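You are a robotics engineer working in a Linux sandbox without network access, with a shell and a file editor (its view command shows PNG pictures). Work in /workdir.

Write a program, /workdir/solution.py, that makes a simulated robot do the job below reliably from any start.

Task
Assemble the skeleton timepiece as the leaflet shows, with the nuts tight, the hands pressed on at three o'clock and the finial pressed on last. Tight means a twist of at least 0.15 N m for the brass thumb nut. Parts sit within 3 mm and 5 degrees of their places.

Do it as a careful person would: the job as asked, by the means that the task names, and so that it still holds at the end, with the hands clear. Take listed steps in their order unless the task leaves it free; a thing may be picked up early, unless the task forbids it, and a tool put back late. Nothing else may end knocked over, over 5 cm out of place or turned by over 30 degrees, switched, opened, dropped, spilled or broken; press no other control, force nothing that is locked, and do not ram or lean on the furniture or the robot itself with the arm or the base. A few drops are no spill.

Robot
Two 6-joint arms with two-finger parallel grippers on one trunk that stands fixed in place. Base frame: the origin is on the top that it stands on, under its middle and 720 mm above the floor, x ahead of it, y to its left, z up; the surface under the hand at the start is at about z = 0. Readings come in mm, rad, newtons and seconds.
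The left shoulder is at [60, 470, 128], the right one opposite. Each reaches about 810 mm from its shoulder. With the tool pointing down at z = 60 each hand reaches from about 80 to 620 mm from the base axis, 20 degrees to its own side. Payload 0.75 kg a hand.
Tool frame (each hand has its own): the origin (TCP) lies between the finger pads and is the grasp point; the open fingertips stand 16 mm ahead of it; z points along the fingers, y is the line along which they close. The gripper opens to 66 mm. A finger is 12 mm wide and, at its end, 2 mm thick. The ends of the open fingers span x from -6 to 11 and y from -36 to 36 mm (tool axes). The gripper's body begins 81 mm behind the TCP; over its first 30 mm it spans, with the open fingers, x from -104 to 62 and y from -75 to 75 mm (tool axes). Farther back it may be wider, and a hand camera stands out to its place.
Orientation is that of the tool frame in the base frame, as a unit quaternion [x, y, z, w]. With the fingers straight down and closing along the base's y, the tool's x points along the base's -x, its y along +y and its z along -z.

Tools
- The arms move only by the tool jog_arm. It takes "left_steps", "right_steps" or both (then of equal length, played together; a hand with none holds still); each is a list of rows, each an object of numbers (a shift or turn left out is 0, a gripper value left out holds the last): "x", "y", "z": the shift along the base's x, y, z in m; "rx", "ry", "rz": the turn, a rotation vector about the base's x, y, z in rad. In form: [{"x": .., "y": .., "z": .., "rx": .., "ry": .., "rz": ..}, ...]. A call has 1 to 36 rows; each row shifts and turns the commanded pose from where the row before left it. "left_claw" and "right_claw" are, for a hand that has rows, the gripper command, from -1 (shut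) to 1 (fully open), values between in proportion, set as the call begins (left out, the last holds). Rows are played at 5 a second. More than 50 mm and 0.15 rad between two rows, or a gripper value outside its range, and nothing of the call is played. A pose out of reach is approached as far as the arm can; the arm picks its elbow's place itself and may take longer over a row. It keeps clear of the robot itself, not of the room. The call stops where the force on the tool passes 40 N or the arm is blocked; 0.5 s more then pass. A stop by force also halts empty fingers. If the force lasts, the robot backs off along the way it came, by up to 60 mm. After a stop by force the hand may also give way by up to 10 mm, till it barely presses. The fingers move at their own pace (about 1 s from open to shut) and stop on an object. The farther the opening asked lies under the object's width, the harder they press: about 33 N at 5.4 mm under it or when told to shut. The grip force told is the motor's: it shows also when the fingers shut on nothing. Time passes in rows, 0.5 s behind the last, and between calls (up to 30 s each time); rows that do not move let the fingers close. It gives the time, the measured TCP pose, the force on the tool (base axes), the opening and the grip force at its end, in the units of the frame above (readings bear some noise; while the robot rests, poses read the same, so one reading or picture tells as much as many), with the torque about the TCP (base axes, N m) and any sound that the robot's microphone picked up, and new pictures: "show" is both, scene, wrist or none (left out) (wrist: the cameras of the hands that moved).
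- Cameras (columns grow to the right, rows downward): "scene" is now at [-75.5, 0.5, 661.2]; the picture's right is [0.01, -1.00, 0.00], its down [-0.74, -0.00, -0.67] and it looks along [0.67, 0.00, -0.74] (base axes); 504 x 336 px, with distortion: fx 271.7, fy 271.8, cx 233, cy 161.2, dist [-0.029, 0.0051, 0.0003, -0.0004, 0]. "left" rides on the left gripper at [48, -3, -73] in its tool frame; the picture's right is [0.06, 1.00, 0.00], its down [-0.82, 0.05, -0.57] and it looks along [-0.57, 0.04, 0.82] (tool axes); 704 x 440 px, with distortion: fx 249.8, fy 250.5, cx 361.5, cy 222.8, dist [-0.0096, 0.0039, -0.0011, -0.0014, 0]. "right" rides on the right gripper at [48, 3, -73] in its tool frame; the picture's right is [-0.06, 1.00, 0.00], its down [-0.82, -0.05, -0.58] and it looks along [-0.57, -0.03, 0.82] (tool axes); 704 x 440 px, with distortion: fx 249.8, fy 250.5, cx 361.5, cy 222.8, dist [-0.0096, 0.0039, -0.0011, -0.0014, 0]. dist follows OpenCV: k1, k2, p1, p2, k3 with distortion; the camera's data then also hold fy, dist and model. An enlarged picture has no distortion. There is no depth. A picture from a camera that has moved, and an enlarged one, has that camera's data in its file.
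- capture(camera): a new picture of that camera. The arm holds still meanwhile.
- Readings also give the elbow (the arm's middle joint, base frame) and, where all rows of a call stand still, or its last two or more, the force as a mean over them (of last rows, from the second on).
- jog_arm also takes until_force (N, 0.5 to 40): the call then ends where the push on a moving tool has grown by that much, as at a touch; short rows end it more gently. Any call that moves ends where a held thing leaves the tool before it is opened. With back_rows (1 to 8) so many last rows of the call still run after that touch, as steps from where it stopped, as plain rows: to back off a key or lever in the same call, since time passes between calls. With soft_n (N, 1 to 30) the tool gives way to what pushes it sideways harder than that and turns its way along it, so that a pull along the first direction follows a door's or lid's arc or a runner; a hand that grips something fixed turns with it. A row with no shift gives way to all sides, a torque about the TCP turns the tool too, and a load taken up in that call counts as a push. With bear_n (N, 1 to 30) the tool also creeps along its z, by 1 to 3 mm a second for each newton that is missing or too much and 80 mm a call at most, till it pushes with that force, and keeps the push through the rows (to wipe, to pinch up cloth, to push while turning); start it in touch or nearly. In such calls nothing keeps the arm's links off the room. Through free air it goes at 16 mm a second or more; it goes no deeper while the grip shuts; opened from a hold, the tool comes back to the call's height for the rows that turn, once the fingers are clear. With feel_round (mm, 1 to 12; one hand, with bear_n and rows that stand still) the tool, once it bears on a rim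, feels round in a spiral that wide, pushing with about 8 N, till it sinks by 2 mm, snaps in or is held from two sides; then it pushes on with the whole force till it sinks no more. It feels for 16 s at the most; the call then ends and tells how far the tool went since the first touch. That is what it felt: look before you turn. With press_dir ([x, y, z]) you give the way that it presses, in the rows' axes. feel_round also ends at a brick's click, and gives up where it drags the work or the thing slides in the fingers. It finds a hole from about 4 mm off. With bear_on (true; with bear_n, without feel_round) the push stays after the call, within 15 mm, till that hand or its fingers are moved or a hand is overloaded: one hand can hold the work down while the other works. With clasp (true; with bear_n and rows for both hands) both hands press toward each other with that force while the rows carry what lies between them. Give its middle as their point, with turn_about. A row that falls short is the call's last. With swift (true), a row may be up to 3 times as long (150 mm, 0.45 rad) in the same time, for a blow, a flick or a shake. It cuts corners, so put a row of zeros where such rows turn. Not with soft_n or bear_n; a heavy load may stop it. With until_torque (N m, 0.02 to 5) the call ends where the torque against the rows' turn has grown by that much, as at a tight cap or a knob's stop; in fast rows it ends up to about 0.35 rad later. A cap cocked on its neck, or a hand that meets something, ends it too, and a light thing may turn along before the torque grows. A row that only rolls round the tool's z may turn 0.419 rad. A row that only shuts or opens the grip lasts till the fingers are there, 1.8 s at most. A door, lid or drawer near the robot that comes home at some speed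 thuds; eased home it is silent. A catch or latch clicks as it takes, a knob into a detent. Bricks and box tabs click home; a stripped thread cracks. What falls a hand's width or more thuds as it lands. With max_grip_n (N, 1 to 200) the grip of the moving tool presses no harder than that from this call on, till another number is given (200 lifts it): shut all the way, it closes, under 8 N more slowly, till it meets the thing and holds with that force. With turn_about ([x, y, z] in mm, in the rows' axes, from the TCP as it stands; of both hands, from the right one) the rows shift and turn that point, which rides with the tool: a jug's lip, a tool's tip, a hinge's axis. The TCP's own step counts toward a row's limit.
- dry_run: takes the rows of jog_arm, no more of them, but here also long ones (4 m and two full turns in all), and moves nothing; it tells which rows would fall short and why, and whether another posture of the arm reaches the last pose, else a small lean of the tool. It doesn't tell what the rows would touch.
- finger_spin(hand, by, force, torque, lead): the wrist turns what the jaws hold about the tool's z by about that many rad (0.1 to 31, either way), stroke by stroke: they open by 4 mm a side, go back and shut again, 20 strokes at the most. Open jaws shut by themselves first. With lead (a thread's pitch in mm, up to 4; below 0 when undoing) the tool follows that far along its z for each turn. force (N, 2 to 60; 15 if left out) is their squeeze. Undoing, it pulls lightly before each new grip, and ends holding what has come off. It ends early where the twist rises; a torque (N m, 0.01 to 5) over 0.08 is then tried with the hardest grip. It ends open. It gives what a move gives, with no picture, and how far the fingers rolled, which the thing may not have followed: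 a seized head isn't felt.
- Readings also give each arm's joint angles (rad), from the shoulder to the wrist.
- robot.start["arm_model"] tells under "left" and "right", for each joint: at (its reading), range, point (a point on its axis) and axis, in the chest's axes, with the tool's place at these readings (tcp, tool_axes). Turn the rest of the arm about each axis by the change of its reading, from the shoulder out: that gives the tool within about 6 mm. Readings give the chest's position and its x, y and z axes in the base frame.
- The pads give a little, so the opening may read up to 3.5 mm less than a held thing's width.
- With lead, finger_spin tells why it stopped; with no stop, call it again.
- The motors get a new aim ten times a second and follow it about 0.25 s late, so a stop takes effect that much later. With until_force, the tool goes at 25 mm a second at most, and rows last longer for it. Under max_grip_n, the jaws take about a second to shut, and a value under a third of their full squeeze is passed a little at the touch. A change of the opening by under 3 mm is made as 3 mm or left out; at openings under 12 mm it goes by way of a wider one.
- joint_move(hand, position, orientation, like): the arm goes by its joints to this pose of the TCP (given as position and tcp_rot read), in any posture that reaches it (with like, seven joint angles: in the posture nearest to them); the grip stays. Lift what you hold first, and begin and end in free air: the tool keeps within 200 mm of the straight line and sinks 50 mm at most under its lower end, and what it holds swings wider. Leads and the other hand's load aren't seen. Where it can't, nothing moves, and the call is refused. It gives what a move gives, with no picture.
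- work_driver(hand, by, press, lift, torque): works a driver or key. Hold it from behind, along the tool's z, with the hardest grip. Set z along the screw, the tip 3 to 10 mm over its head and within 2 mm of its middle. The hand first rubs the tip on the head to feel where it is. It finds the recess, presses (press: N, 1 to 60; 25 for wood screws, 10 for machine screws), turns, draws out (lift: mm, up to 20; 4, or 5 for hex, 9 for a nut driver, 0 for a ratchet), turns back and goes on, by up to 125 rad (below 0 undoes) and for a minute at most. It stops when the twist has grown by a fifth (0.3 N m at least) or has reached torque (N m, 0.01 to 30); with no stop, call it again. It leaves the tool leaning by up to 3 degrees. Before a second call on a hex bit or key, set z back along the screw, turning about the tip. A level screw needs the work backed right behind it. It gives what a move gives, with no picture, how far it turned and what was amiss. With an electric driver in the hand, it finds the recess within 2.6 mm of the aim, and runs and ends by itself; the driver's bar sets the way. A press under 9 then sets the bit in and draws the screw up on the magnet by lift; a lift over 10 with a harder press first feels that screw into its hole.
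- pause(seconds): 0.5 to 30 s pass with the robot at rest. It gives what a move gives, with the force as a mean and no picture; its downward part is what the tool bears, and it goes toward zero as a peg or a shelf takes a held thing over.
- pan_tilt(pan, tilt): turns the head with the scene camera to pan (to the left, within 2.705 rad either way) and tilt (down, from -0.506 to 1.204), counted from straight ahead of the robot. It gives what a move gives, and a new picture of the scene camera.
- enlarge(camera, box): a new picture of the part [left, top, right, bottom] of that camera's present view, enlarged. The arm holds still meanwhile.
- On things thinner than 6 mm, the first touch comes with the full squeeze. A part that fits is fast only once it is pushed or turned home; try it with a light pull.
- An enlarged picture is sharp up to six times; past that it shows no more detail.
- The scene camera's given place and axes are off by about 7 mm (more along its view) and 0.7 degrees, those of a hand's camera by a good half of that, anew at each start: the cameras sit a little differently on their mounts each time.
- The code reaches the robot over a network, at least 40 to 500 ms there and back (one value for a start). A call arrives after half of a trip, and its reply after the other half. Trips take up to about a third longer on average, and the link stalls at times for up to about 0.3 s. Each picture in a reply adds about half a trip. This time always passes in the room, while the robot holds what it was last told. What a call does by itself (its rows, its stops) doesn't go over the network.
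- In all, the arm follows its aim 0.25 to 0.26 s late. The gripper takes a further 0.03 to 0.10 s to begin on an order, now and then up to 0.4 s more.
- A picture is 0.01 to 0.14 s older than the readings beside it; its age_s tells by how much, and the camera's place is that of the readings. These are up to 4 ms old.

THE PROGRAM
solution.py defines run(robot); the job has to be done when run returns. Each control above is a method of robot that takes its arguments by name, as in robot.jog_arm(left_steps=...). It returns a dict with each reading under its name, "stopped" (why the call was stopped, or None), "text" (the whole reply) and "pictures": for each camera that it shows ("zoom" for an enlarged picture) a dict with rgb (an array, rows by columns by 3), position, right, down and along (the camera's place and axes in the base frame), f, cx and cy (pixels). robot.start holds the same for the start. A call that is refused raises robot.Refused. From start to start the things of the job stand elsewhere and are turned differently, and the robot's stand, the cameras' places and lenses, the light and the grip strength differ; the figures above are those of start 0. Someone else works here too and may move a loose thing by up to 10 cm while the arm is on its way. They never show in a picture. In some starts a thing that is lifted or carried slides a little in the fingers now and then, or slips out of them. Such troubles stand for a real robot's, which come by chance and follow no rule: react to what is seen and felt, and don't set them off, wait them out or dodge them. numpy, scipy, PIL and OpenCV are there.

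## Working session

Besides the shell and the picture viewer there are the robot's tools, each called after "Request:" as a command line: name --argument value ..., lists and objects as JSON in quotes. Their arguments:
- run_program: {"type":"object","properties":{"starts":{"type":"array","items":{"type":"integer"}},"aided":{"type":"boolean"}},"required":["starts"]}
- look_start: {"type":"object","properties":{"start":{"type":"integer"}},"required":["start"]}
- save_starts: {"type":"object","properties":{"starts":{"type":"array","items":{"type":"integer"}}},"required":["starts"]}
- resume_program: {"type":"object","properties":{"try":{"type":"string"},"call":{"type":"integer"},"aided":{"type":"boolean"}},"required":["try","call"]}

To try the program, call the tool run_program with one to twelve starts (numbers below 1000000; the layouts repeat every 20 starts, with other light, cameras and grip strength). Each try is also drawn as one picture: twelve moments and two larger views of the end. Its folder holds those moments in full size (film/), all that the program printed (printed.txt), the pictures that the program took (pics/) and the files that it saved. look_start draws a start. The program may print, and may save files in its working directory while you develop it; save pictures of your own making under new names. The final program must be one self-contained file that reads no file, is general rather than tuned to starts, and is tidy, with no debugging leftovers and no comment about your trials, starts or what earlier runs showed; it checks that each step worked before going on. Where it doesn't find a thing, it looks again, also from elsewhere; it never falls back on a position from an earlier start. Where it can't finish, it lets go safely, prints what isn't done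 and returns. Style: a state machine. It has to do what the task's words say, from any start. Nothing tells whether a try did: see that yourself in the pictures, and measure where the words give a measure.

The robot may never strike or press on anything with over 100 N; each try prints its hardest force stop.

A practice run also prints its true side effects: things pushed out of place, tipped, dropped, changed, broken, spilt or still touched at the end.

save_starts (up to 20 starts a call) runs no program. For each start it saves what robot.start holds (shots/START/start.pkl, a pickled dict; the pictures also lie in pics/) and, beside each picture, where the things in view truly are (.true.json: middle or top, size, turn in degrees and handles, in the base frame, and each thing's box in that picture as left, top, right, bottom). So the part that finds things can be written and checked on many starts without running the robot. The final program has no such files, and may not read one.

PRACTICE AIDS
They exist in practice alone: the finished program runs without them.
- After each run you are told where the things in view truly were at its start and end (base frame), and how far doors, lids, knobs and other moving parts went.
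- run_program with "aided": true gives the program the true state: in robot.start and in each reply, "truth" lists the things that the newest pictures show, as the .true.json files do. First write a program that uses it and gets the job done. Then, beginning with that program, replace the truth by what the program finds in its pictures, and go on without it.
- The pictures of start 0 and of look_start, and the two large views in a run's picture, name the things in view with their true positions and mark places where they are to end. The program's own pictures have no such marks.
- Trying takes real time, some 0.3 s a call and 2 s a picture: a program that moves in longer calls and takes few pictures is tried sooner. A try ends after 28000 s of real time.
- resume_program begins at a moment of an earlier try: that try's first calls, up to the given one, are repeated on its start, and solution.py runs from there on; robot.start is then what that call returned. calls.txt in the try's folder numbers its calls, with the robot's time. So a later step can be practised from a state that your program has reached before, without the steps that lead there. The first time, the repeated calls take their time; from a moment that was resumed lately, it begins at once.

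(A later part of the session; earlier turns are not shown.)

```bash
cd /workdir && cat src/f_arm.py
```

```text
# -------------------------------------------------------------------- arms

class Mishap(Exception):
    """A step went wrong in a way that can be tried again."""


JOINTS = [0, 1, 3, 4, 5, 6]
JERKS = np.array([1.5, 3, 5, 1, 1, 1.5]) / 1000
STIFFNESS = np.array([43, 265, 227, 10.4, 37, 10.4])
OPEN = 66
TIP = np.array([2.5, 0, 16])


def tool_axes(bearing, lean):
    """The fingers point down, leaning out along a bearing; the camera is on the side behind that bearing."""
    return rot(EZ * bearing) @ rot(EY * (np.pi - lean))


def finger_section(back, opening, side):
    """The four corners of a finger, so far back from its tip (tool frame)."""
    near, far = 7.4 + 0.2 * back + 0.9 * max(back - 52, 0), -2.4 - 0.35 * back
    inner, outer = opening / 2 + 0.1 * back, opening / 2 + 1.6 + 0.46 * back
    return np.array([[x, side * y, TIP[2] - back] for x in (near, far) for y in (inner, outer)])


def finger_edges(opening):
    lines = []
    for side in (-1, 1):
        tip, back = finger_section(0, opening, side), finger_section(30, opening, side)
        for A, B, n in (tip[1], back[1], 16), (tip[2], back[2], 14), (tip[0], tip[2], 10):
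            lines.append((A + 0.06 * (B - A), A + 0.94 * (B - A), n))
    return [Lines(lines)]


class Arm:
    """One arm: its kinematics, its joints' friction, its gripper and its camera.

    Joint angles are those that the motors read; poses are true ones, as far as `errors`
    (six joint offsets, a small turn of the camera and a small shift of the hand) is known.
    """

    def __init__(self, robot, side):
        self.robot, self.side = robot, side
        start, model = robot.start, robot.start["arm_model"][side]
        points = np.array(model["point"])[JOINTS]
        upper = points[2] - points[1]
        self.shoulder = points[1] + start["chest position"]
        self.links = np.linalg.norm([upper, points[4] - points[2], model["tcp"] - points[4]], axis=1)
        self.sign = np.sign(model["axis"][0][2])
        self.knee = np.arctan2(cross(model["axis"][1], EZ) @ upper, upper[2]) - model["at"][1]
        self.range = np.array(model["range"])[JOINTS]
        self.range[2, 0], self.range[3], self.range[4, 0] = self.knee + 0.25, (-1.9, 1.9), 0.2
        self.errors = np.zeros(12)
        self.note(start)
        self.lose_aim()
        self.friction = np.array([6, 13, 9, 2, 2.5, 4.5]) / 1000
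        self.told_mount = inv(self.forward(self.q)) @ self.told_camera(start["pictures"][side])
        self.mount = self.told_mount
        self.wide = Picture(start["pictures"][side], self.camera())
        self.mat = np.array([85.0, 120.0, 150.0])

    # Kinematics

    def forward(self, q):
        waist = rot(EZ * self.sign * q[0])
        upper, fore = waist @ rot(EY * (q[1] + self.knee)), waist @ rot(EY * (q[1] + q[2]))
        hand = fore @ rot(EZ * self.sign * q[3]) @ rot(EY * q[4]) @ rot(EZ * self.sign * q[5])
        return pose(self.shoulder + np.c_[upper[:, 2], fore[:, 2], hand[:, 2]] @ self.links, hand)

    def inverse(self, T):
        """Joint angles for a pose or an array of poses; out of reach, the arm is stretched."""
        R, (a, b, c) = T[..., :3, :3], self.links
        x, y, z = np.moveaxis(T[..., :3, 3] - c * R[..., 2] - self.shoulder, -1, 0)
        waist = np.arctan2(y, x)
        bend = np.arccos(np.clip((x * x + y * y + z * z - a * a - b * b) / (2 * a * b), -1, 1))
        upper = np.arctan2(np.hypot(x, y), z) - np.arctan2(b * np.sin(bend), a + b * np.cos(bend))
        M = Rotation.from_euler("ZY", np.stack([waist, upper + bend], -1)).inv().as_matrix() @ R
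        return np.stack([self.sign * waist, upper - self.knee, bend + self.knee,
                         self.sign * np.arctan2(M[..., 1, 2], M[..., 0, 2]), np.arccos(np.clip(M[..., 2, 2], -1, 1)),
                         self.sign * np.arctan2(M[..., 2, 1], -M[..., 2, 0])], -1)

    def joints(self, T):
        return self.inverse(T @ pose(-self.errors[9:])) - self.errors[:6]

    def leeway(self, T):
        """How far the joints are from their limits at a pose (negative: out of reach)."""
        q = self.joints(T)
        return np.minimum(q - self.range[:, 0], self.range[:, 1] - q).min(-1)

    def reachable(self, T):
        """The pose itself or, if that is out of reach, the nearest one with the hand leaning about its fingertips."""
        if self.leeway(T) > 0:
            return T
        tip = apply(T, TIP)
        across = unit(cross(EZ, tip - self.shoulder))
        poses = np.array([moved(T, np.r_[across * lean, 0, 0, 0], tip) for lean in sorted(np.arange(-0.7, 0.7, 0.02), key=abs)])
        able = self.leeway(poses) > 0
        if not able.any():
            raise Mishap("the way is out of reach")
        return poses[able.argmax()]

    def tool(self, q=None):
        return self.forward((self.q if q is None else q) + self.errors[:6]) @ pose(self.errors[9:])

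    def camera(self, errors=None):
        errors = self.errors if errors is None else errors
        return self.forward(self.q + errors[:6]) @ moved(self.mount, errors[6:], TIP)

    def bearing(self, point):
        return heading(point - self.shoulder)

    # Moving

    def ask(self, control, **arguments):
        try:
            return getattr(self.robot, control)(**arguments)
        except self.robot.Refused as refusal:
            raise Mishap(f"{control} was refused: {refusal}") from refusal

    def note(self, reply):
        side = self.side
        self.q = self.inverse(pose(reply[side + "_position"], Rotation.from_quat(reply[side + "_tcp_rot"]).as_matrix()))
        self.opening = reply[side + "_grip_width"]
        self.force, self.torque = np.array(reply[side + "_wrist_force"]), np.array(reply[side + "_torque"])
        self.stopped, self.text = reply["stopped"], reply["text"]

    def command(self, aims, opening=None, **options):
        """Sends the motors' aim through these joint angles."""
        rows, before = [], self.forward(self.aim)
        for aim in aims:
            after = self.forward(aim)
            step = np.r_[(after[:3, 3] - before[:3, 3]) / 1000, rotvec(after[:3, :3] @ before[:3, :3].T)]
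            n = int(max(np.linalg.norm(step[:3]) / 0.049, np.linalg.norm(step[3:]) / 0.149) / (3 if options.get("swift") else 1)) + 1
            rows += [dict(zip(("x", "y", "z", "rx", "ry", "rz"), map(float, step / n)))] * n
            before = after
        if opening is not None:
            options[self.side + "_claw"] = float(np.clip(2 * opening / OPEN - 1, -1, 1))
        self.aim = aims[-1]
        for first in range(0, len(rows), 36):
            self.note(self.ask("jog_arm", **{self.side + "_steps": rows[first:first + 36]}, **options))
            if self.stopped:
                self.lose_aim()
                if "until_torque" in options:
                    return
                raise Mishap(self.stopped)

    def lose_aim(self):
        """After the robot has moved its aim by itself, takes it to be where the arm is."""
        self.aim, self.due, self.sure, self.way = self.q.copy(), self.q.copy(), False, np.zeros(6)

    def fix_aim(self):
        """In free air, sets the motors' aim to a known pose."""
        T = self.forward(self.aim)
        self.note(self.ask("joint_move", hand=self.side, position=T[:3, 3].tolist(), like=np.insert(self.aim, 2, 0).tolist(),
                           orientation=Rotation.from_matrix(T[:3, :3]).as_quat().tolist()))
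        self.due, self.sure, self.way = self.q.copy(), True, np.zeros(6)

    def play(self, q):
        """How far each joint trails its aim; the shoulder's friction grows with its load."""
        wrist = self.forward(q) @ pose(-self.links[2] * EZ)
        return self.friction * [1, 0.42 + np.hypot(*(wrist[:3, 3] - self.shoulder)[:2]) / 900, 1, 1, 1, 1]

    def follow(self, path, opening=None, touching=False, **options):
        """Moves the joints through a path. A joint that turns back is first led across its friction.

        A joint that stays still is relieved of its strain, so that it doesn't creep.
        The path begins where the joints are or, when `touching` something, where they would be without it.
        """
        aims, aim, q = [], self.aim, self.due if touching else self.q
        moving = np.abs(path - q).max(0) > 1e-9
        for goal in path:
            step = goal - q
            step[(np.abs(step) < 0.0007) & (step * self.way <= 0)] = 0
            way = moving * np.where(step == 0, self.way, np.sign(step))
            aim, q, self.way = aim + step + (way - self.way) * self.play(goal), q + step, way
            aims.append(aim)
        self.due = q
        self.command(aims, opening, **options)

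    def line(self, start, end, pace=45):
        """Joint angles along a straight move, `pace` mm or less to a row."""
        shift, twist = end[:3, 3] - start[:3, 3], rotvec(end[:3, :3] @ start[:3, :3].T)
        n = int(max(np.linalg.norm(shift) / pace, np.linalg.norm(twist) / 0.13)) + 1
        poses = [pose(start[:3, 3] + s * shift, rot(s * twist) @ start[:3, :3]) for s in np.arange(1, n + 1) / n]
        return [self.joints(self.reachable(T)) for T in poses]

    def arc(self, start, end):
        """Joint angles along an even move of all joints."""
        coarse = np.array([self.forward(q) for q in np.linspace(start, end, 9)])
        length = np.linalg.norm(np.diff(coarse[:, :3, 3], axis=0), axis=1).max() * 8
        twist = max(np.linalg.norm(rotvec(B[:3, :3] @ A[:3, :3].T)) for A, B in zip(coarse, coarse[1:])) * 8
        return list(np.linspace(start, end, int(max(length / 46, twist / 0.14)) + 2)[1:])

    def travel(self, T, opening=None):
        """Swings the arm to a pose, never lower on the way than a straight line would be."""
        if not self.sure:
            self.fix_aim()
        path = self.arc(self.q, self.joints(self.reachable(T)))
        poses = np.array([self.tool(q) for q in path])
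        poses[:, 2, 3] = np.maximum(poses[:, 2, 3], np.linspace(self.tool()[2, 3], T[2, 3], len(path) + 1)[1:])
        self.follow([high if leeway > 0 else q for q, high, leeway in zip(path, self.joints(poses), self.leeway(poses))], opening)

    def glide(self, T, pace=45, opening=None):
        self.follow(self.line(self.tool(), T, pace), opening)

    def steer(self, T, points, slack=1.0, gain=1.0):
        """A short move that brings some points of the tool to where pose T has them, in height within the slack.

        The big joints move in jerks, so they are left still where the others can make up for them.
        """
        def error(q):
            tool = self.tool(q)
            miss = (apply(tool, points) - apply(T, points)) / [0.2, 0.2, slack]
            return np.r_[miss.ravel(), rotvec(tool @ inv(T)) / [0.005, 0.005, 0.012]]

        goal = self.joints(T)
        J = np.stack([error(goal + 1e-4 * e) / 1e-4 for e in np.eye(6)], 1)
        risk, plans = ((J * JERKS) ** 2).sum(0), []
        for still in product((False, True), repeat=6):
            still, miss = np.array(still), self.q - goal
            miss[~still] = np.linalg.lstsq(J[:, ~still], -J[:, still] @ miss[still], rcond=None)[0]
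            plans.append((((J @ miss) ** 2).sum() + risk[~still].sum(), goal + miss))
        self.inch(self.q, self.q + gain * (min(plans, key=lambda plan: plan[0])[1] - self.q))

    def sink(self, depth, point, touching=False):
        """Lowers a point of the tool by the shoulder alone, which keeps it closely in line."""
        start, shoulder = self.due if touching else self.q, np.eye(6)[1]
        rate = (apply(self.tool(start), point) - apply(self.tool(start + 1e-4 * shoulder), point))[2] / 1e-4
        self.inch(start, start + shoulder * depth / rate, touching)

    def inch(self, start, end, touching=False):
        rows = int(np.linalg.norm((self.tool(start) - self.tool(end))[:3, 3]) / 5) + 2
        self.follow(list(np.linspace(start, end, rows)[1:]) + [end], touching=touching)

    def stir(self, size=1.0):
        """Circles the fingertips in a widening spiral, pressing down a little harder."""
        s = np.linspace(0, 1, 19)[1:]
        radius, phase = size * (0.35 + 0.65 * s), 6 * np.pi * s
        shifts = np.c_[0 * s, 0.005 * s, 0 * s, 0.022 * radius * np.sin(phase), 0.014 * radius * np.cos(phase), 0 * s]
        rest = shifts[-1] * np.eye(6)[1]
        self.due = self.due + rest
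        self.command(list(self.aim + shifts) + [self.aim + rest])

    def wiggle(self, radius):
        """Works the whole hand round a small level circle."""
        shifts = np.vstack([ring(radius, 0, 8), ring(radius, 0, 8)[:2], np.zeros((2, 3))])
        self.follow([self.joints(pose(shift) @ self.tool(self.due)) for shift in shifts], touching=True)

    def push(self, force, point):
        """Strains the joints so that a point of the tool presses straight down harder by so many newtons."""
        rates = np.array([apply(self.tool(self.q + 1e-4 * e) - self.tool(), point)[2] for e in np.eye(6)]) / 1e-4
        strain = -force * rates / 1000 / STIFFNESS
        self.due = self.due + strain
        self.command([self.aim + share * strain for share in np.linspace(0, 1, int(abs(force) / 4) + 2)[1:]])

    def relax(self):
        """Takes the strain out of the joints, so that the hand stays put when it lets go."""
        self.follow([self.q, self.q], touching=True)

    def set_fingers(self, opening, **options):
        self.command([self.aim], opening, **options)

    def gauge_friction(self):
        """Rocks all joints to and fro, and takes their friction from how far they trail."""
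        here, lags = self.aim, []
        for way in (1, -1, 1, -1):
            self.command([here - way * 0.035] * 2 + [here - way * 0.02, here - way * 0.01, here, here])
            lags.append(way * (here - self.q))
        found = np.clip(np.mean(lags, axis=0) * self.friction / self.play(here), 0.001, 0.025)
        self.friction = self.friction + [0.75, 0.75, 0.35, 0.5, 0.3, 0.6] * (found - self.friction)
        self.way = -np.ones(6)
        trace('friction', self.friction * 1000)  #dev

    # Seeing

    @staticmethod
    def told_camera(data):
        return pose(data["position"], square_up(np.c_[data["right"], data["down"], data["along"]]))

    def picture(self, X=None, masked=True):
        """A new picture: the whole view, or an enlargement that takes in the points X."""
        if X is None:
            data = self.ask("capture", camera=self.side)["pictures"][self.side]
        else:
            data = self.ask("enlarge", camera=self.side, box=self.box(X))["pictures"]["zoom"]
        self.q = self.inverse(self.told_camera(data) @ inv(self.told_mount))
        picture = Picture(data, self.camera())
        if masked:
            self.mask_fingers(picture)
        if X is None:
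            mat = mat_colour(picture)
            self.mat = self.mat if mat is None else mat
        return picture

    def box(self, X):
        self.wide.camera, size = self.camera(), self.wide.size
        uv = np.clip(self.wide.project(X), 0, size)
        span = np.ceil(size * np.clip((np.ptp(uv, axis=0) / size).max(), 1 / 6, 1)).astype(int)
        corner = np.clip((uv.min(0) + uv.max(0) - span) / 2, 0, size - span).astype(int)
        return [int(v) for v in np.r_[corner, corner + span]]

    def mask_fingers(self, picture):
        for side in (-1, 1):
            for backs in (-0.6, 50), (50, 72):
                sections = np.vstack([finger_section(back, self.opening - 0.8, side) for back in backs])
                sections += [[0.7, 0, 0], [0.7, 1.2 * side, 0], [-0.7, 0, 0], [-0.7, 1.2 * side, 0]] * 2
                picture.block(apply(self.tool(), sections))

    def find_mount(self):
        """Finds where the camera truly sits, from the fingertips' outline at two openings."""
        views = []
        for opening in (24, OPEN):
            self.set_fingers(opening)
            span = TIP + [[x, y, 0] for x in (-28, 22) for y in (-self.opening / 2 - 22, self.opening / 2 + 22)]
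            views.append((self.picture(apply(self.tool(), span), masked=False), self.opening))
        tool, prior = self.tool(), stiffness(0.001, 8)
        toward = unit(apply(tool, TIP) - self.camera()[:3, 3])
        guesses = [pose(toward * depth) @ tool for depth in np.arange(-12, 12.1, 1.5)]
        fits = [seek_edges(picture, finger_edges(opening), guesses, TIP, prior, 12) for picture, opening in views]
        if min(fit.support for fit in fits) < 0.5:
            raise Mishap("the fingertips were not made out")
        weights = [fit.information[3:, 3:] for fit in fits]
        tip = np.linalg.solve(sum(weights), sum(w @ fit.pivot for w, fit in zip(weights, fits)))
        self.mount = pose(TIP - apply(inv(tool), tip)) @ self.mount

    def viewpoint(self, point, distance, bearing, lean, slant):
        """The tool's pose from which the camera sees a point at a slant to the fingers."""
        R = tool_axes(bearing, lean)
        return pose(point - R @ (self.mount[:3, 3] + distance * rot(-slant * EY) @ EZ), R)
```

```bash
cd /workdir && cat src/k_handle.py
```

```text
# ----------------------------------------------------------- handling a part

def surroundings(T, kind, margin):
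    """Points round a part, for an enlarged picture to take in."""
    return (apply(T, kind.corners)[:, None] + margin * np.vstack([np.eye(3), -np.eye(3)])).reshape(-1, 3)


class Handling:
    """One arm carrying out one planned move of a part."""

    def __init__(self, scout, move):
        self.scout, self.scene = scout, scout.scene
        self.arm, self.part, self.kind, self.hold, self.goal = move.arm, move.part, move.part.kind, move.hold, move.goal
        self.part.T = self.part.T @ move.flip
        self.grip = self.planned_grip = move.grip
        self.final = move.final
        self.holding = self.lifted = self.on_post = self.fast = False
        self.plate = self.scene.plate

    def aloft(self, T, height=CARRY_HEIGHT):
        """A pose of the tool, raised till neither it nor the part could meet anything."""
        lowest = min(apply(T @ inv(self.grip), self.kind.corners)[:, 2].min(), apply(T, TIP)[2])
        return raised(T, max(height - lowest, 0))

    # Taking up

    def find_part(self, reach):
        """Finds the lying part anew, from where the hand is."""
        part = self.part
        picture = self.arm.picture(surroundings(part.T, self.kind, reach + 4))
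        flat = abs(part.T[2, 2]) > 0.999
        fit = refine(picture, self.kind, part.T, self.scene.screens(part.middle, 60, part), reach, 0.01 if flat else 0.06, reach / 2)
        trace('find', fit.support, fit.T[:3, 3], fit.T[:3, 3] - part.T[:3, 3], np.degrees(angle(fit.T[:3, 2], EZ))); mark((self.kind, fit.T))  #dev
        if fit.support < 0.45 * self.kind.plainness:
            return False
        turned = turn_dial(picture, fit.T) if self.kind is DIAL else None
        part.T = fit.T if turned is None else turned
        return True

    def reach_for(self):
        """Brings the open fingers round the part."""
        arm, part = self.arm, self.part
        self.grip = self.planned_grip
        self.scout.travel(arm, self.aloft(part.T @ self.grip), self.hold.opening)
        tip = apply(part.T @ self.grip, TIP)[2]
        for lift, reach in (max(80 - tip, 40), 14), (apply(part.T, self.kind.corners)[:, 2].max() + 8 - tip, 4):
            arm.glide(raised(part.T @ self.grip, lift))
            if not self.find_part(reach):
                raise Mishap("it is not where it was")
        for lift, tolerance in (lift - 3, 1.5), (2, 1.5), (0, 1.1):
            T = raised(part.T @ self.grip, lift)
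            for gain in (1, 0.7, 0.6, 0.6):
                miss = apply(arm.tool(), PAD) - apply(T, PAD)
                if np.hypot(*miss[:2]) < tolerance and abs(miss[2]) < 1.1 + lift / 2:
                    break
                arm.steer(T, PAD, 0.4 + lift / 6, gain)

    def shut(self, max_grip_n=200):
        arm = self.arm
        held = inv(arm.tool()) @ self.part.T
        arm.set_fingers(0, max_grip_n=max_grip_n)
        trace('shut', arm.opening, self.hold.width, (inv(self.part.T @ self.grip) @ arm.tool())[:3, 3], arm.force)  #dev
        if not -4.5 < arm.opening - self.hold.width < 2.5:
            raise Mishap("the fingers did not close on the part")
        self.grip = inv(pose(-EY * apply(held @ self.grip, PAD)[1]) @ held)
        self.holding = self.lifted = True

    def lift(self):
        arm = self.arm
        arm.follow(arm.line(arm.tool(), raised(arm.tool(), 30), 12) + arm.line(raised(arm.tool(), 30), self.aloft(arm.tool())))
        self.see_held(arm.picture(surroundings(arm.tool() @ inv(self.grip), self.kind, 8)))

    def see_held(self, picture, screens=()):
        """Finds how the part sits in the fingers. Unless it is plainly as it was, it is sought more widely."""
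        tool = self.arm.tool()
        T, pad = tool @ inv(self.grip), apply(tool, PAD)
        axis, closing, away = T[:3, 2], tool[:3, 1], unit(pad - picture.eye)
        axes, rolls, fits = square_up(np.c_[cross(closing, axis), closing, axis]), self.kind in (ANCHOR, HOUR, MINUTE), []
        for spread in (1, 3):
            prior = stiffness([0.03, 0.05 * spread, 0.04 * spread ** rolls], [1.5 * spread, 1, 1.5 * spread], axes)
            steps = np.arange(-spread, spread + 1)
            guesses = [moved(T, np.r_[0.06 * i * closing + 0.09 * k * axis, 1.8 * j * away], pad)
                       for i, j, k in product(steps, steps, steps if rolls else [0]) if abs(i) + abs(j) + abs(k) <= 2 * spread]
            fit = seek_edges(picture, self.kind.solids, guesses, apply(self.grip, PAD), prior, 2 * spread, screens, 2 * spread, T)
            fits.append((fit.support - 0.04 * spread, fit))
            if fit.support > 0.72 * self.kind.plainness:
                break
        fit = max(fits, key=lambda item: item[0])[1]
        change = inv(tool) @ fit.T @ inv(T) @ tool  #dev
        trace('held', fit.support, 'pad', apply(change, PAD) - PAD, 'turn', np.degrees(rotvec(change)), 'opening', self.arm.opening) if fit.support < 0.7 or np.abs(apply(change, PAD) - PAD).max() > 0.5 or np.abs(rotvec(change)).max() > 0.02 else 0; mark((self.kind, fit.T))  #dev
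        if fit.support < 0.35 * self.kind.plainness:
            raise Mishap("the part is not seen in the fingers")
        self.part.T, self.grip = fit.T, inv(fit.T) @ tool

    # Putting on a post

    def over(self, step, gap):
        """The tool's pose that holds the part's mouth so far above the post's tip."""
        return pose(self.bias) @ self.goal @ pose(EZ * (step.travel + gap)) @ self.grip

    def see_plate(self, picture):
        before = self.plate.T
        if not self.plate.update(picture, [(self.kind.solids, self.part.T)]):
            raise Mishap("the plate is not where it was")
        self.goal = self.plate.T @ inv(before) @ self.goal

    def sight(self, step, span=50):
        """Sees plate and part in one picture, and notes where the part's mouth is from the post's tip."""
        arm = self.arm
        self.part.T = arm.tool() @ inv(self.grip)
        posts = apply(self.plate.T, [step.tip, self.plate.tip])
        picture = arm.picture(np.vstack([posts[0] + ring(span, -25, 8), posts[1] + ring(20, 0, 8),
                                         apply(self.part.T, np.vstack([step.mouth + ring(30, 15, 8), self.kind.corners]))]))
        self.see_held(picture, [(self.plate.shape, self.plate.T)])
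        self.see_plate(picture)
        self.offset = apply(inv(self.plate.T), apply(self.part.T, step.mouth) - self.bias) - step.tip
        trace('offset', self.offset, 'tilt', np.degrees(rotvec(inv(self.goal) @ self.part.T)), arm.force)  #dev

    def track(self, step):
        """Begins to follow the plate, from where the scene has it."""
        self.goal = self.scene.plate.T @ inv(self.plate.T) @ self.goal
        self.plate, self.bias = Tracker(self.arm, self.scene.assembly(), self.scene.plate.T, step.tip), np.zeros(3)

    def align(self, step):
        arm = self.arm
        self.track(step)
        self.scout.travel(arm, self.aloft(self.over(step, 25)))
        arm.glide(self.over(step, 22))
        self.sight(step, 200)
        arm.glide(self.over(step, 7), 8)
        self.sight(step)

    def hover(self, step, mouths, aside):
        """Brings the mouth into line with the post, a little above it."""
        for tolerance, gain in zip((0.5, 0.6, 0.7, 0.8, 1, 1.2, 1.5), (1, 0.7, 0.6, 0.6, 0.6, 0.6, 0.6)):
            tolerance = max(tolerance, np.linalg.norm(aside) / 3.5)
            if not 1.5 < self.offset[2] < 11:
                self.arm.sink(self.offset[2] - 6, PAD)
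            elif np.hypot(*(self.offset - aside)[:2]) > tolerance:
                self.arm.steer(pose(aside) @ self.over(step, np.clip(self.offset[2], 4, 8)), mouths, 2.5, gain)
            else:
                return
            self.sight(step)

    def tap(self, step, mouths, aside):
        self.hover(step, mouths, aside)
        self.arm.sink(self.offset[2] + 9, PAD)
        self.sight(step)

    def back_off(self, step, trust):
        """Lifts the part off the post's tip. Where it was stopped tells how deep in the picture the tip truly is."""
        ray = apply(self.plate.T, step.tip) - self.arm.camera()[:3, 3]
        if abs(self.offset[2]) < 3.5:
            self.bias = self.bias + trust * self.offset[2] * ray / ray[2]
        trace('blocked; bias', self.bias)  #dev
        self.arm.sink(-17, PAD, True)
        self.sight(step)

    def engage(self, step, mouths):
        """Taps the part onto the tip of a post. One that goes on only a little way first feels how high the tip is."""
        if step.bite < 3:
            self.tap(step, mouths, 4.3 * self.arm.tool()[:3, 1] * [1, 1, 0])
            self.back_off(step, 1)
        for aside in np.vstack([np.zeros((3, 3)), ring(1.3, 0, 4)]):
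            self.tap(step, mouths, aside)
            if self.offset[2] > -step.bite:
                trace('stir')  #dev
                self.arm.stir()
                self.sight(step)
            if self.offset[2] < -step.bite:
                return
            self.back_off(step, 0.7 * (step.bite > 3))
        raise Mishap("the part did not go on its post")

    def slide_down(self, step, gap):
        arm = self.arm
        arm.follow(arm.line(arm.tool(arm.due), self.over(step, gap), 6), touching=True)
        self.sight(step)

    def insert(self, step):
        mouths = [apply(inv(self.grip), step.mouth)]
        self.engage(step, mouths)
        if self.kind is BRIDGE:
            self.slide_down(BRIDGE_END, 6)
            self.engage(BRIDGE_END, mouths + [apply(inv(self.grip), BRIDGE_END.mouth)])
        if self.kind is ANCHOR:
            self.slide_down(step, 9 - step.travel)
        self.on_post = True

    def seat(self, step):
        """Slides the part down to its seat. Where it hangs on the way, it is worked round till it drops."""
        self.slide_down(step, 0.5 - step.travel)
        for radius in (0, 1.5, 2.5, 3.5):
            gap = self.offset[2] + step.travel
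            if gap < 3:
                break
            self.arm.sink(min(gap, 3), PAD, True)
            if radius:
                self.arm.wiggle(radius)
            self.sight(step)

    def let_go(self):
        arm = self.arm
        arm.relax()
        arm.set_fingers(min(OPEN, self.hold.width + 8), max_grip_n=200)
        self.holding = False
        arm.glide(raised(arm.tool(), 25), 12)

    def see_seated(self, step):
        """Finds how high the free part sits on its post and which way it points; gives its fit."""
        picture = self.arm.picture(surroundings(self.goal, self.kind, 25))
        self.part.T = self.goal
        self.see_plate(picture)
        post, keyed = apply(self.plate.T, step.tip), self.kind in (ANCHOR, HOUR, MINUTE)
        guesses = [moved(self.goal, np.r_[EZ * yaw, EZ * height], post)
                   for height in np.arange(0, 13, 2) for yaw in np.arange(-3 * keyed, 3 * keyed + 1) * 0.09]
        fit = seek_edges(picture, self.kind.solids, guesses, self.kind.centre, stiffness([0.02, 0.02, 0.1], [1, 1, 3]), 1.5,
                         [(self.plate.shape, self.plate.T)], 4)
        turned = turn_dial(picture, fit.T) if self.kind is DIAL else None
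        fit.T = fit.T if turned is None else turned
        trace('check', fit.support, (inv(self.goal) @ fit.T)[:3, 3], np.degrees(rotvec(inv(self.goal) @ fit.T))); mark((self.kind, fit.T))  #dev
        return fit

    def is_seated(self, step, near):
        """Looks whether the free part sits as it should: from where the hand is, if that is near, else from the side."""
        fit = self.see_seated(step) if near and self.kind is not BRIDGE else None
        for bearing in (0, 0.7 * self.arm.sign):
            if fit is None or fit.support < 0.5 * self.kind.plainness:
                self.withdraw()
                self.scout.view(self.arm, apply(self.goal, self.kind.centre), 215, bearing, rad(30), rad(20))
                fit = self.see_seated(step)
        if fit.support < 0.4 * self.kind.plainness:
            self.on_post = False
            raise Mishap("the part is not seen on its post")
        self.part.T, error = fit.T, inv(self.goal) @ fit.T
        return error[2, 3] < 2.2 and not (self.kind.keyed and abs(rotvec(error)[2]) > rad(3))

    def plate_has_strayed(self):
        posts = [[*post, STUD_TOP] for post in STUDS]
        return np.linalg.norm(apply(self.plate.T, posts) - apply(self.scene.plate.T, posts), axis=1).max() > 6

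    # Putting on the bench

    def lay_down(self):
        arm = self.arm
        self.scout.travel(arm, self.aloft(self.goal @ self.grip))
        arm.glide(raised(self.goal @ self.grip, 25))
        self.see_held(arm.picture(surroundings(arm.tool() @ inv(self.grip), self.kind, 8)))
        for lift in (8, -2):
            arm.steer(raised(self.goal @ self.grip, lift), PAD)
        self.part.T = self.goal
        self.let_go()

    def choose_free_place(self):
        """Makes the goal a free place where the part can be laid as it is held."""
        tilts = self.kind.resting_tilts()
        ways = [(tilt, way) for tilt in tilts for way in (1, -1)]
        places = self.scene.free_places(self.part)
        goals = np.concatenate([lying(self.kind, place, way * tilt) for tilt, way in ways for place in places])
        spin = turn(EZ * -heading(cross(self.grip[:3, 1], EZ)))
        costs = pose_costs(self.arm, self.scene, goals @ spin @ self.grip, min(OPEN, self.hold.width + 8), 30, self.part)
        self.goal = goals[(costs + 20 * (goals[:, 2, 2] < 0.99)).argmin()] @ spin

    def withdraw(self):
        """Lifts the hand straight up, clear of everything."""
        arm = self.arm
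        for height in (CARRY_HEIGHT, CARRY_HEIGHT - 15, CARRY_HEIGHT - 30):
            T = self.aloft(arm.tool(), height) if self.holding else raised(arm.tool(), max(height - apply(arm.tool(), TIP)[2], 0))
            if arm.leeway(T) > 0:
                break
        arm.glide(T)
```

```bash
cd /workdir && cat src/l_fasten.py src/z_job.py
```

```text
# ------------------------------------------------------- screwing, pressing

THREAD_PITCH, TIGHT = 1.0, 0.25


def plan_strokes(arms, scene, part, seat):
    """The move with the longest strokes on a nut, and the spins of one stroke (clockwise)."""
    best = (-NEVER,)
    for arm, pitch in product(arms, rad([0, 10, 20, 30, 40])):
        hold = Hold(NUT, NUT.bands[0], pitch, 10)
        poses = seat @ SPINS @ hold.T
        able = (pose_costs(arm, scene, poses, hold.opening, 40, part) < 12) & (arm.leeway(poses) > 0.17)
        able &= np.abs(arm.joints(poses)[:, 5]) < 2.6
        for first in np.flatnonzero(able):
            spins = (first - np.arange(len(SPINS))) % len(SPINS)
            spins = spins[:able[spins].argmin()]
            best = max(best, (len(spins) - 9 * pitch, arm, hold, SPINS[spins]), key=lambda plan: plan[0])
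    if best[0] < 0:
        raise Mishap("found no way to turn it")
    _, arm, hold, spins = best
    trace('strokes', arm.side, np.degrees(hold.pitch), len(spins))  #dev
    return Move(0, arm, part, hold, np.eye(4), spins[0] @ hold.T, seat), spins


class Screwing(Handling):
    """Runs a nut that stands on its stud down, stroke by stroke, and tightens it."""

    def __init__(self, scout, part, step):
        seat = scout.scene.plate.T @ step.seat
        part.T = raised(seat, np.clip(part.T[2, 3] - seat[2, 3], 0, 7))
        move, self.spins = plan_strokes(scout.arms, scout.scene, part, seat)
        super().__init__(scout, move)
        self.on_post = True
        self.track(step)

    def twist(self):
        """The torque in the wrist's last joint, with its friction (N m, clockwise)."""
        return -self.arm.torque @ self.arm.tool()[:3, 2]

    def stroke(self, height, brisk):
        """Joint angles along a stroke, with the nut's foot at this height."""
        poses = pose([*self.part.T[:2, 3], height], self.goal[:3, :3]) @ self.spins @ self.hold.T
        path = self.arm.joints(poses)
        return list(path[(len(path) - 1) % 2::2] if brisk and self.hold.pitch == 0 else path)

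    def wring(self, idle):
        """Twists with a firm grip, a little at a time; tells whether the nut withstands enough."""
        arm = self.arm
        arm.set_fingers(0, max_grip_n=26)
        start = arm.q[5]
        for _ in range(12):
            twist = (self.twist() - idle) * np.cos(self.hold.pitch)
            trace('  wring', twist, 'turned %.1f' % np.degrees(arm.q[5] - start), arm.force, arm.opening)  #dev
            if twist > TIGHT or abs(arm.q[5] - start) > 0.2:
                return twist > TIGHT
            arm.command([arm.aim + np.eye(6)[5] * arm.sign * np.clip((TIGHT + 0.06 - twist) / STIFFNESS[5], 0.012, 0.03)] * 2)
        return False

    def tighten(self):
        arm, seat, idle = self.arm, self.goal[2, 3], 0.1
        lead = THREAD_PITCH * (len(self.spins) - 1) / len(SPINS)
        self.reach_for()
        for _ in range(int(13 / lead)):
            if not self.find_part(3):
                raise Mishap("the nut is not seen on its stud")
            height = self.part.T[2, 3]
            brisk = height - lead > seat + 1.3
            self.shut(8)
            if brisk:
                arm.follow(self.stroke(height - 2, True), touching=True, swift=self.hold.pitch == 0)
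            else:
                arm.follow(self.stroke(height - 2, False), touching=True, until_torque=0.13)
            trace('stroke', height - seat, brisk, 'twist', self.twist(), arm.force, 'miss', apply(arm.tool(), PAD) - apply(arm.tool(arm.due), PAD), arm.opening, _tr('brass thumb nut', self.goal[:3, 3]))  #dev
            if not brisk and (arm.stopped or self.twist() > idle + 0.1) and self.wring(idle):
                self.fast = True
                return
            arm.set_fingers(self.hold.opening)
            self.holding = False
            back = self.stroke(max(height - lead, seat), True)[::-1]
            back = back[np.abs(np.array(back)[:, 5] - arm.q[5]).argmin():]
            arm.follow(back, swift=self.hold.pitch == 0)
            idle += 0.3 * (np.clip(-self.twist(), 0.05, 0.2) - idle)
        raise Mishap("it did not get tight")


# --------------------------------------------------------------------- job

MAX_MISHAPS, MAX_REGRIPS = 5, 5


class State(Enum):
    CALIBRATE = auto()
    SURVEY = auto()
    CHOOSE = auto()
    LOCATE = auto()
    SEARCH = auto()
    PICK = auto()
    RELAY = auto()
    ALIGN = auto()
    INSERT = auto()
    SEAT = auto()
    SCREW = auto()
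    PRESS = auto()
    CHECK = auto()
    REGRIP = auto()
    RECOVER = auto()
    FINISH = auto()
    DONE = auto()


class Job:
    """The state machine. The method of each state does its work and gives the next state."""

    def __init__(self, robot):
        self.scout = Scout(robot)
        self.scene = self.scout.scene
        self.done = self.mishaps = self.searches = self.regrips = 0
        self.handling = self.last_seen = None
        self.plate_in_doubt = False

    def run(self, state=State.CALIBRATE):
        while state is not State.DONE:
            try:
                state = getattr(self, state.name.lower())()
            except Mishap as mishap:
                print(f"step {self.done + 1}, {state.name.lower()}: {mishap}")
                if self.done >= FRAGILE: return  #dev
                self.mishaps += 1
                self.plate_in_doubt |= state in (State.ALIGN, State.INSERT, State.SEAT, State.SCREW, State.PRESS, State.CHECK)
                if self.mishaps > MAX_MISHAPS + 3:
                    state = State.FINISH
                elif state not in (State.CALIBRATE, State.SURVEY):
                    state = State.RECOVER

    @property
    def step(self):
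        return LEAFLET[self.done]

    def calibrate(self):
        for arm in self.scout.arms:
            self.scout.rest(arm)
        for arm in self.scout.arms:
            self.scout.calibrate(arm)
        return State.SURVEY

    def survey(self):
        self.scout.survey(KINDS + [BRIDGE])
        trace('missing', [kind.name for kind in self.scout.missing(KINDS + [BRIDGE])], len(self.scene.parts))  #dev
        return State.CHOOSE

    def choose(self):
        if self.done == STOP: return State.DONE  #dev
        if self.done == len(LEAFLET) or self.mishaps > MAX_MISHAPS:
            return State.FINISH
        if self.plate_in_doubt:
            return State.LOCATE
        if self.handling:
            return State.CHECK
        parts = [part for part in self.scene.parts if part.kind is self.step.kind and not part.mounted]
        if not parts:
            return State.SEARCH
        move = min((plan_move(self.scout.arms, self.scene, part, self.step) for part in parts), key=lambda move: move.cost)
        if move.cost >= NEVER:
            self.lose(move.part)
            raise Mishap("found no way to take it")
        trace('==', self.step.kind.name, move.arm.side, 'final' if move.final else 'relay', 'cost', move.cost, 'pitch', round(np.degrees(move.hold.pitch)), 'h', apply(move.hold.T, PAD)[2])  #dev
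        self.handling = Handling(self.scout, move)
        return State.PICK

    def locate(self):
        self.scout.locate_plate()
        self.plate_in_doubt = False
        return State.CHOOSE

    def lose(self, part):
        self.scene.parts.remove(part)
        self.last_seen = np.r_[part.middle[:2], 20]

    def search(self):
        """Looks for the step's part: where it was last seen, round there, then everywhere from other sides."""
        self.searches += 1
        wanted, bearing = [self.step.kind], (0, 0.8, -0.8)[self.searches % 3]
        if self.searches > 8:
            return State.FINISH
        if self.last_seen is None:
            self.scout.survey(wanted, bearing)
        else:
            self.scout.sweep([self.last_seen], wanted)
            if self.scout.missing(wanted):
                self.scout.sweep(self.last_seen + ring(110, 0, 4, 0.5), wanted, bearing)
            self.last_seen = None
        return State.CHOOSE

    def pick(self):
        self.handling.reach_for()
        self.handling.shut()
        self.handling.lift()
        return State.ALIGN if self.handling.final else State.RELAY

    def relay(self):
        self.handling.lay_down()
        self.handling.withdraw()
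        self.handling = None
        return State.CHOOSE

    def align(self):
        self.handling.align(self.step)
        return State.INSERT

    def insert(self):
        self.handling.insert(self.step)
        return State[self.step.fixing]

    def seat(self):
        self.handling.seat(self.step)
        return State.CHECK

    def screw(self):
        if self.handling.holding:
            self.handling.let_go()
        self.handling.withdraw()
        self.handling = Screwing(self.scout, self.handling.part, self.step)
        self.handling.tighten()
        return State.CHECK

    def press(self):
        self.handling.press(self.step)
        return State.CHECK

    def check(self):
        handling, near = self.handling, self.handling.holding
        if near:
            handling.let_go()
        else:
            handling.track(self.step)
        if not (handling.is_seated(self.step, near) and (handling.fast or self.step.fixing == "SEAT")):
            return State.REGRIP
        handling.part.T, handling.part.mounted = self.scene.plate.T @ inv(handling.plate.T) @ handling.goal, True
        self.plate_in_doubt = handling.plate_has_strayed()
        self.done += 1
        self.mishaps = self.searches = self.regrips = 0
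        self.handling = self.last_seen = None
        handling.withdraw()
        return State.CHOOSE

    def regrip(self):
        """Takes hold again of a part that sits badly on its post."""
        self.regrips += 1
        if self.regrips > MAX_REGRIPS:
            return State.FINISH
        if self.step.kind is not NUT:
            self.handling.withdraw()
            self.handling.reach_for()
            self.handling.shut()
            self.handling.sight(self.step)
        return State[self.step.fixing]

    def recover(self):
        """Frees the hand. A part on its post stays there, one that is still held is laid aside, any other is sought anew."""
        handling = self.handling
        if handling:
            arm = handling.arm
            handling.holding &= arm.opening > handling.hold.width - 5
            if handling.holding and not handling.on_post:
                handling.withdraw()
                handling.choose_free_place()
                return State.RELAY
            if handling.holding:
                handling.let_go()
            arm.set_fingers(handling.hold.opening)
            handling.withdraw()
            if not handling.on_post:
                self.lose(handling.part)
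                self.handling = None
        return State.CHOOSE

    def finish(self):
        for arm in self.scout.arms:
            with suppress(Mishap):
                arm.set_fingers(OPEN)
                arm.glide(raised(arm.tool(), max(CARRY_HEIGHT - apply(arm.tool(), TIP)[2], 0)))
            with suppress(Mishap):
                self.scout.rest(arm)
        if self.done < len(LEAFLET):
            print("not done:", ", ".join(step.kind.name for step in LEAFLET[self.done:]))
        return State.DONE


def run(robot):
    Job(robot).run()
```

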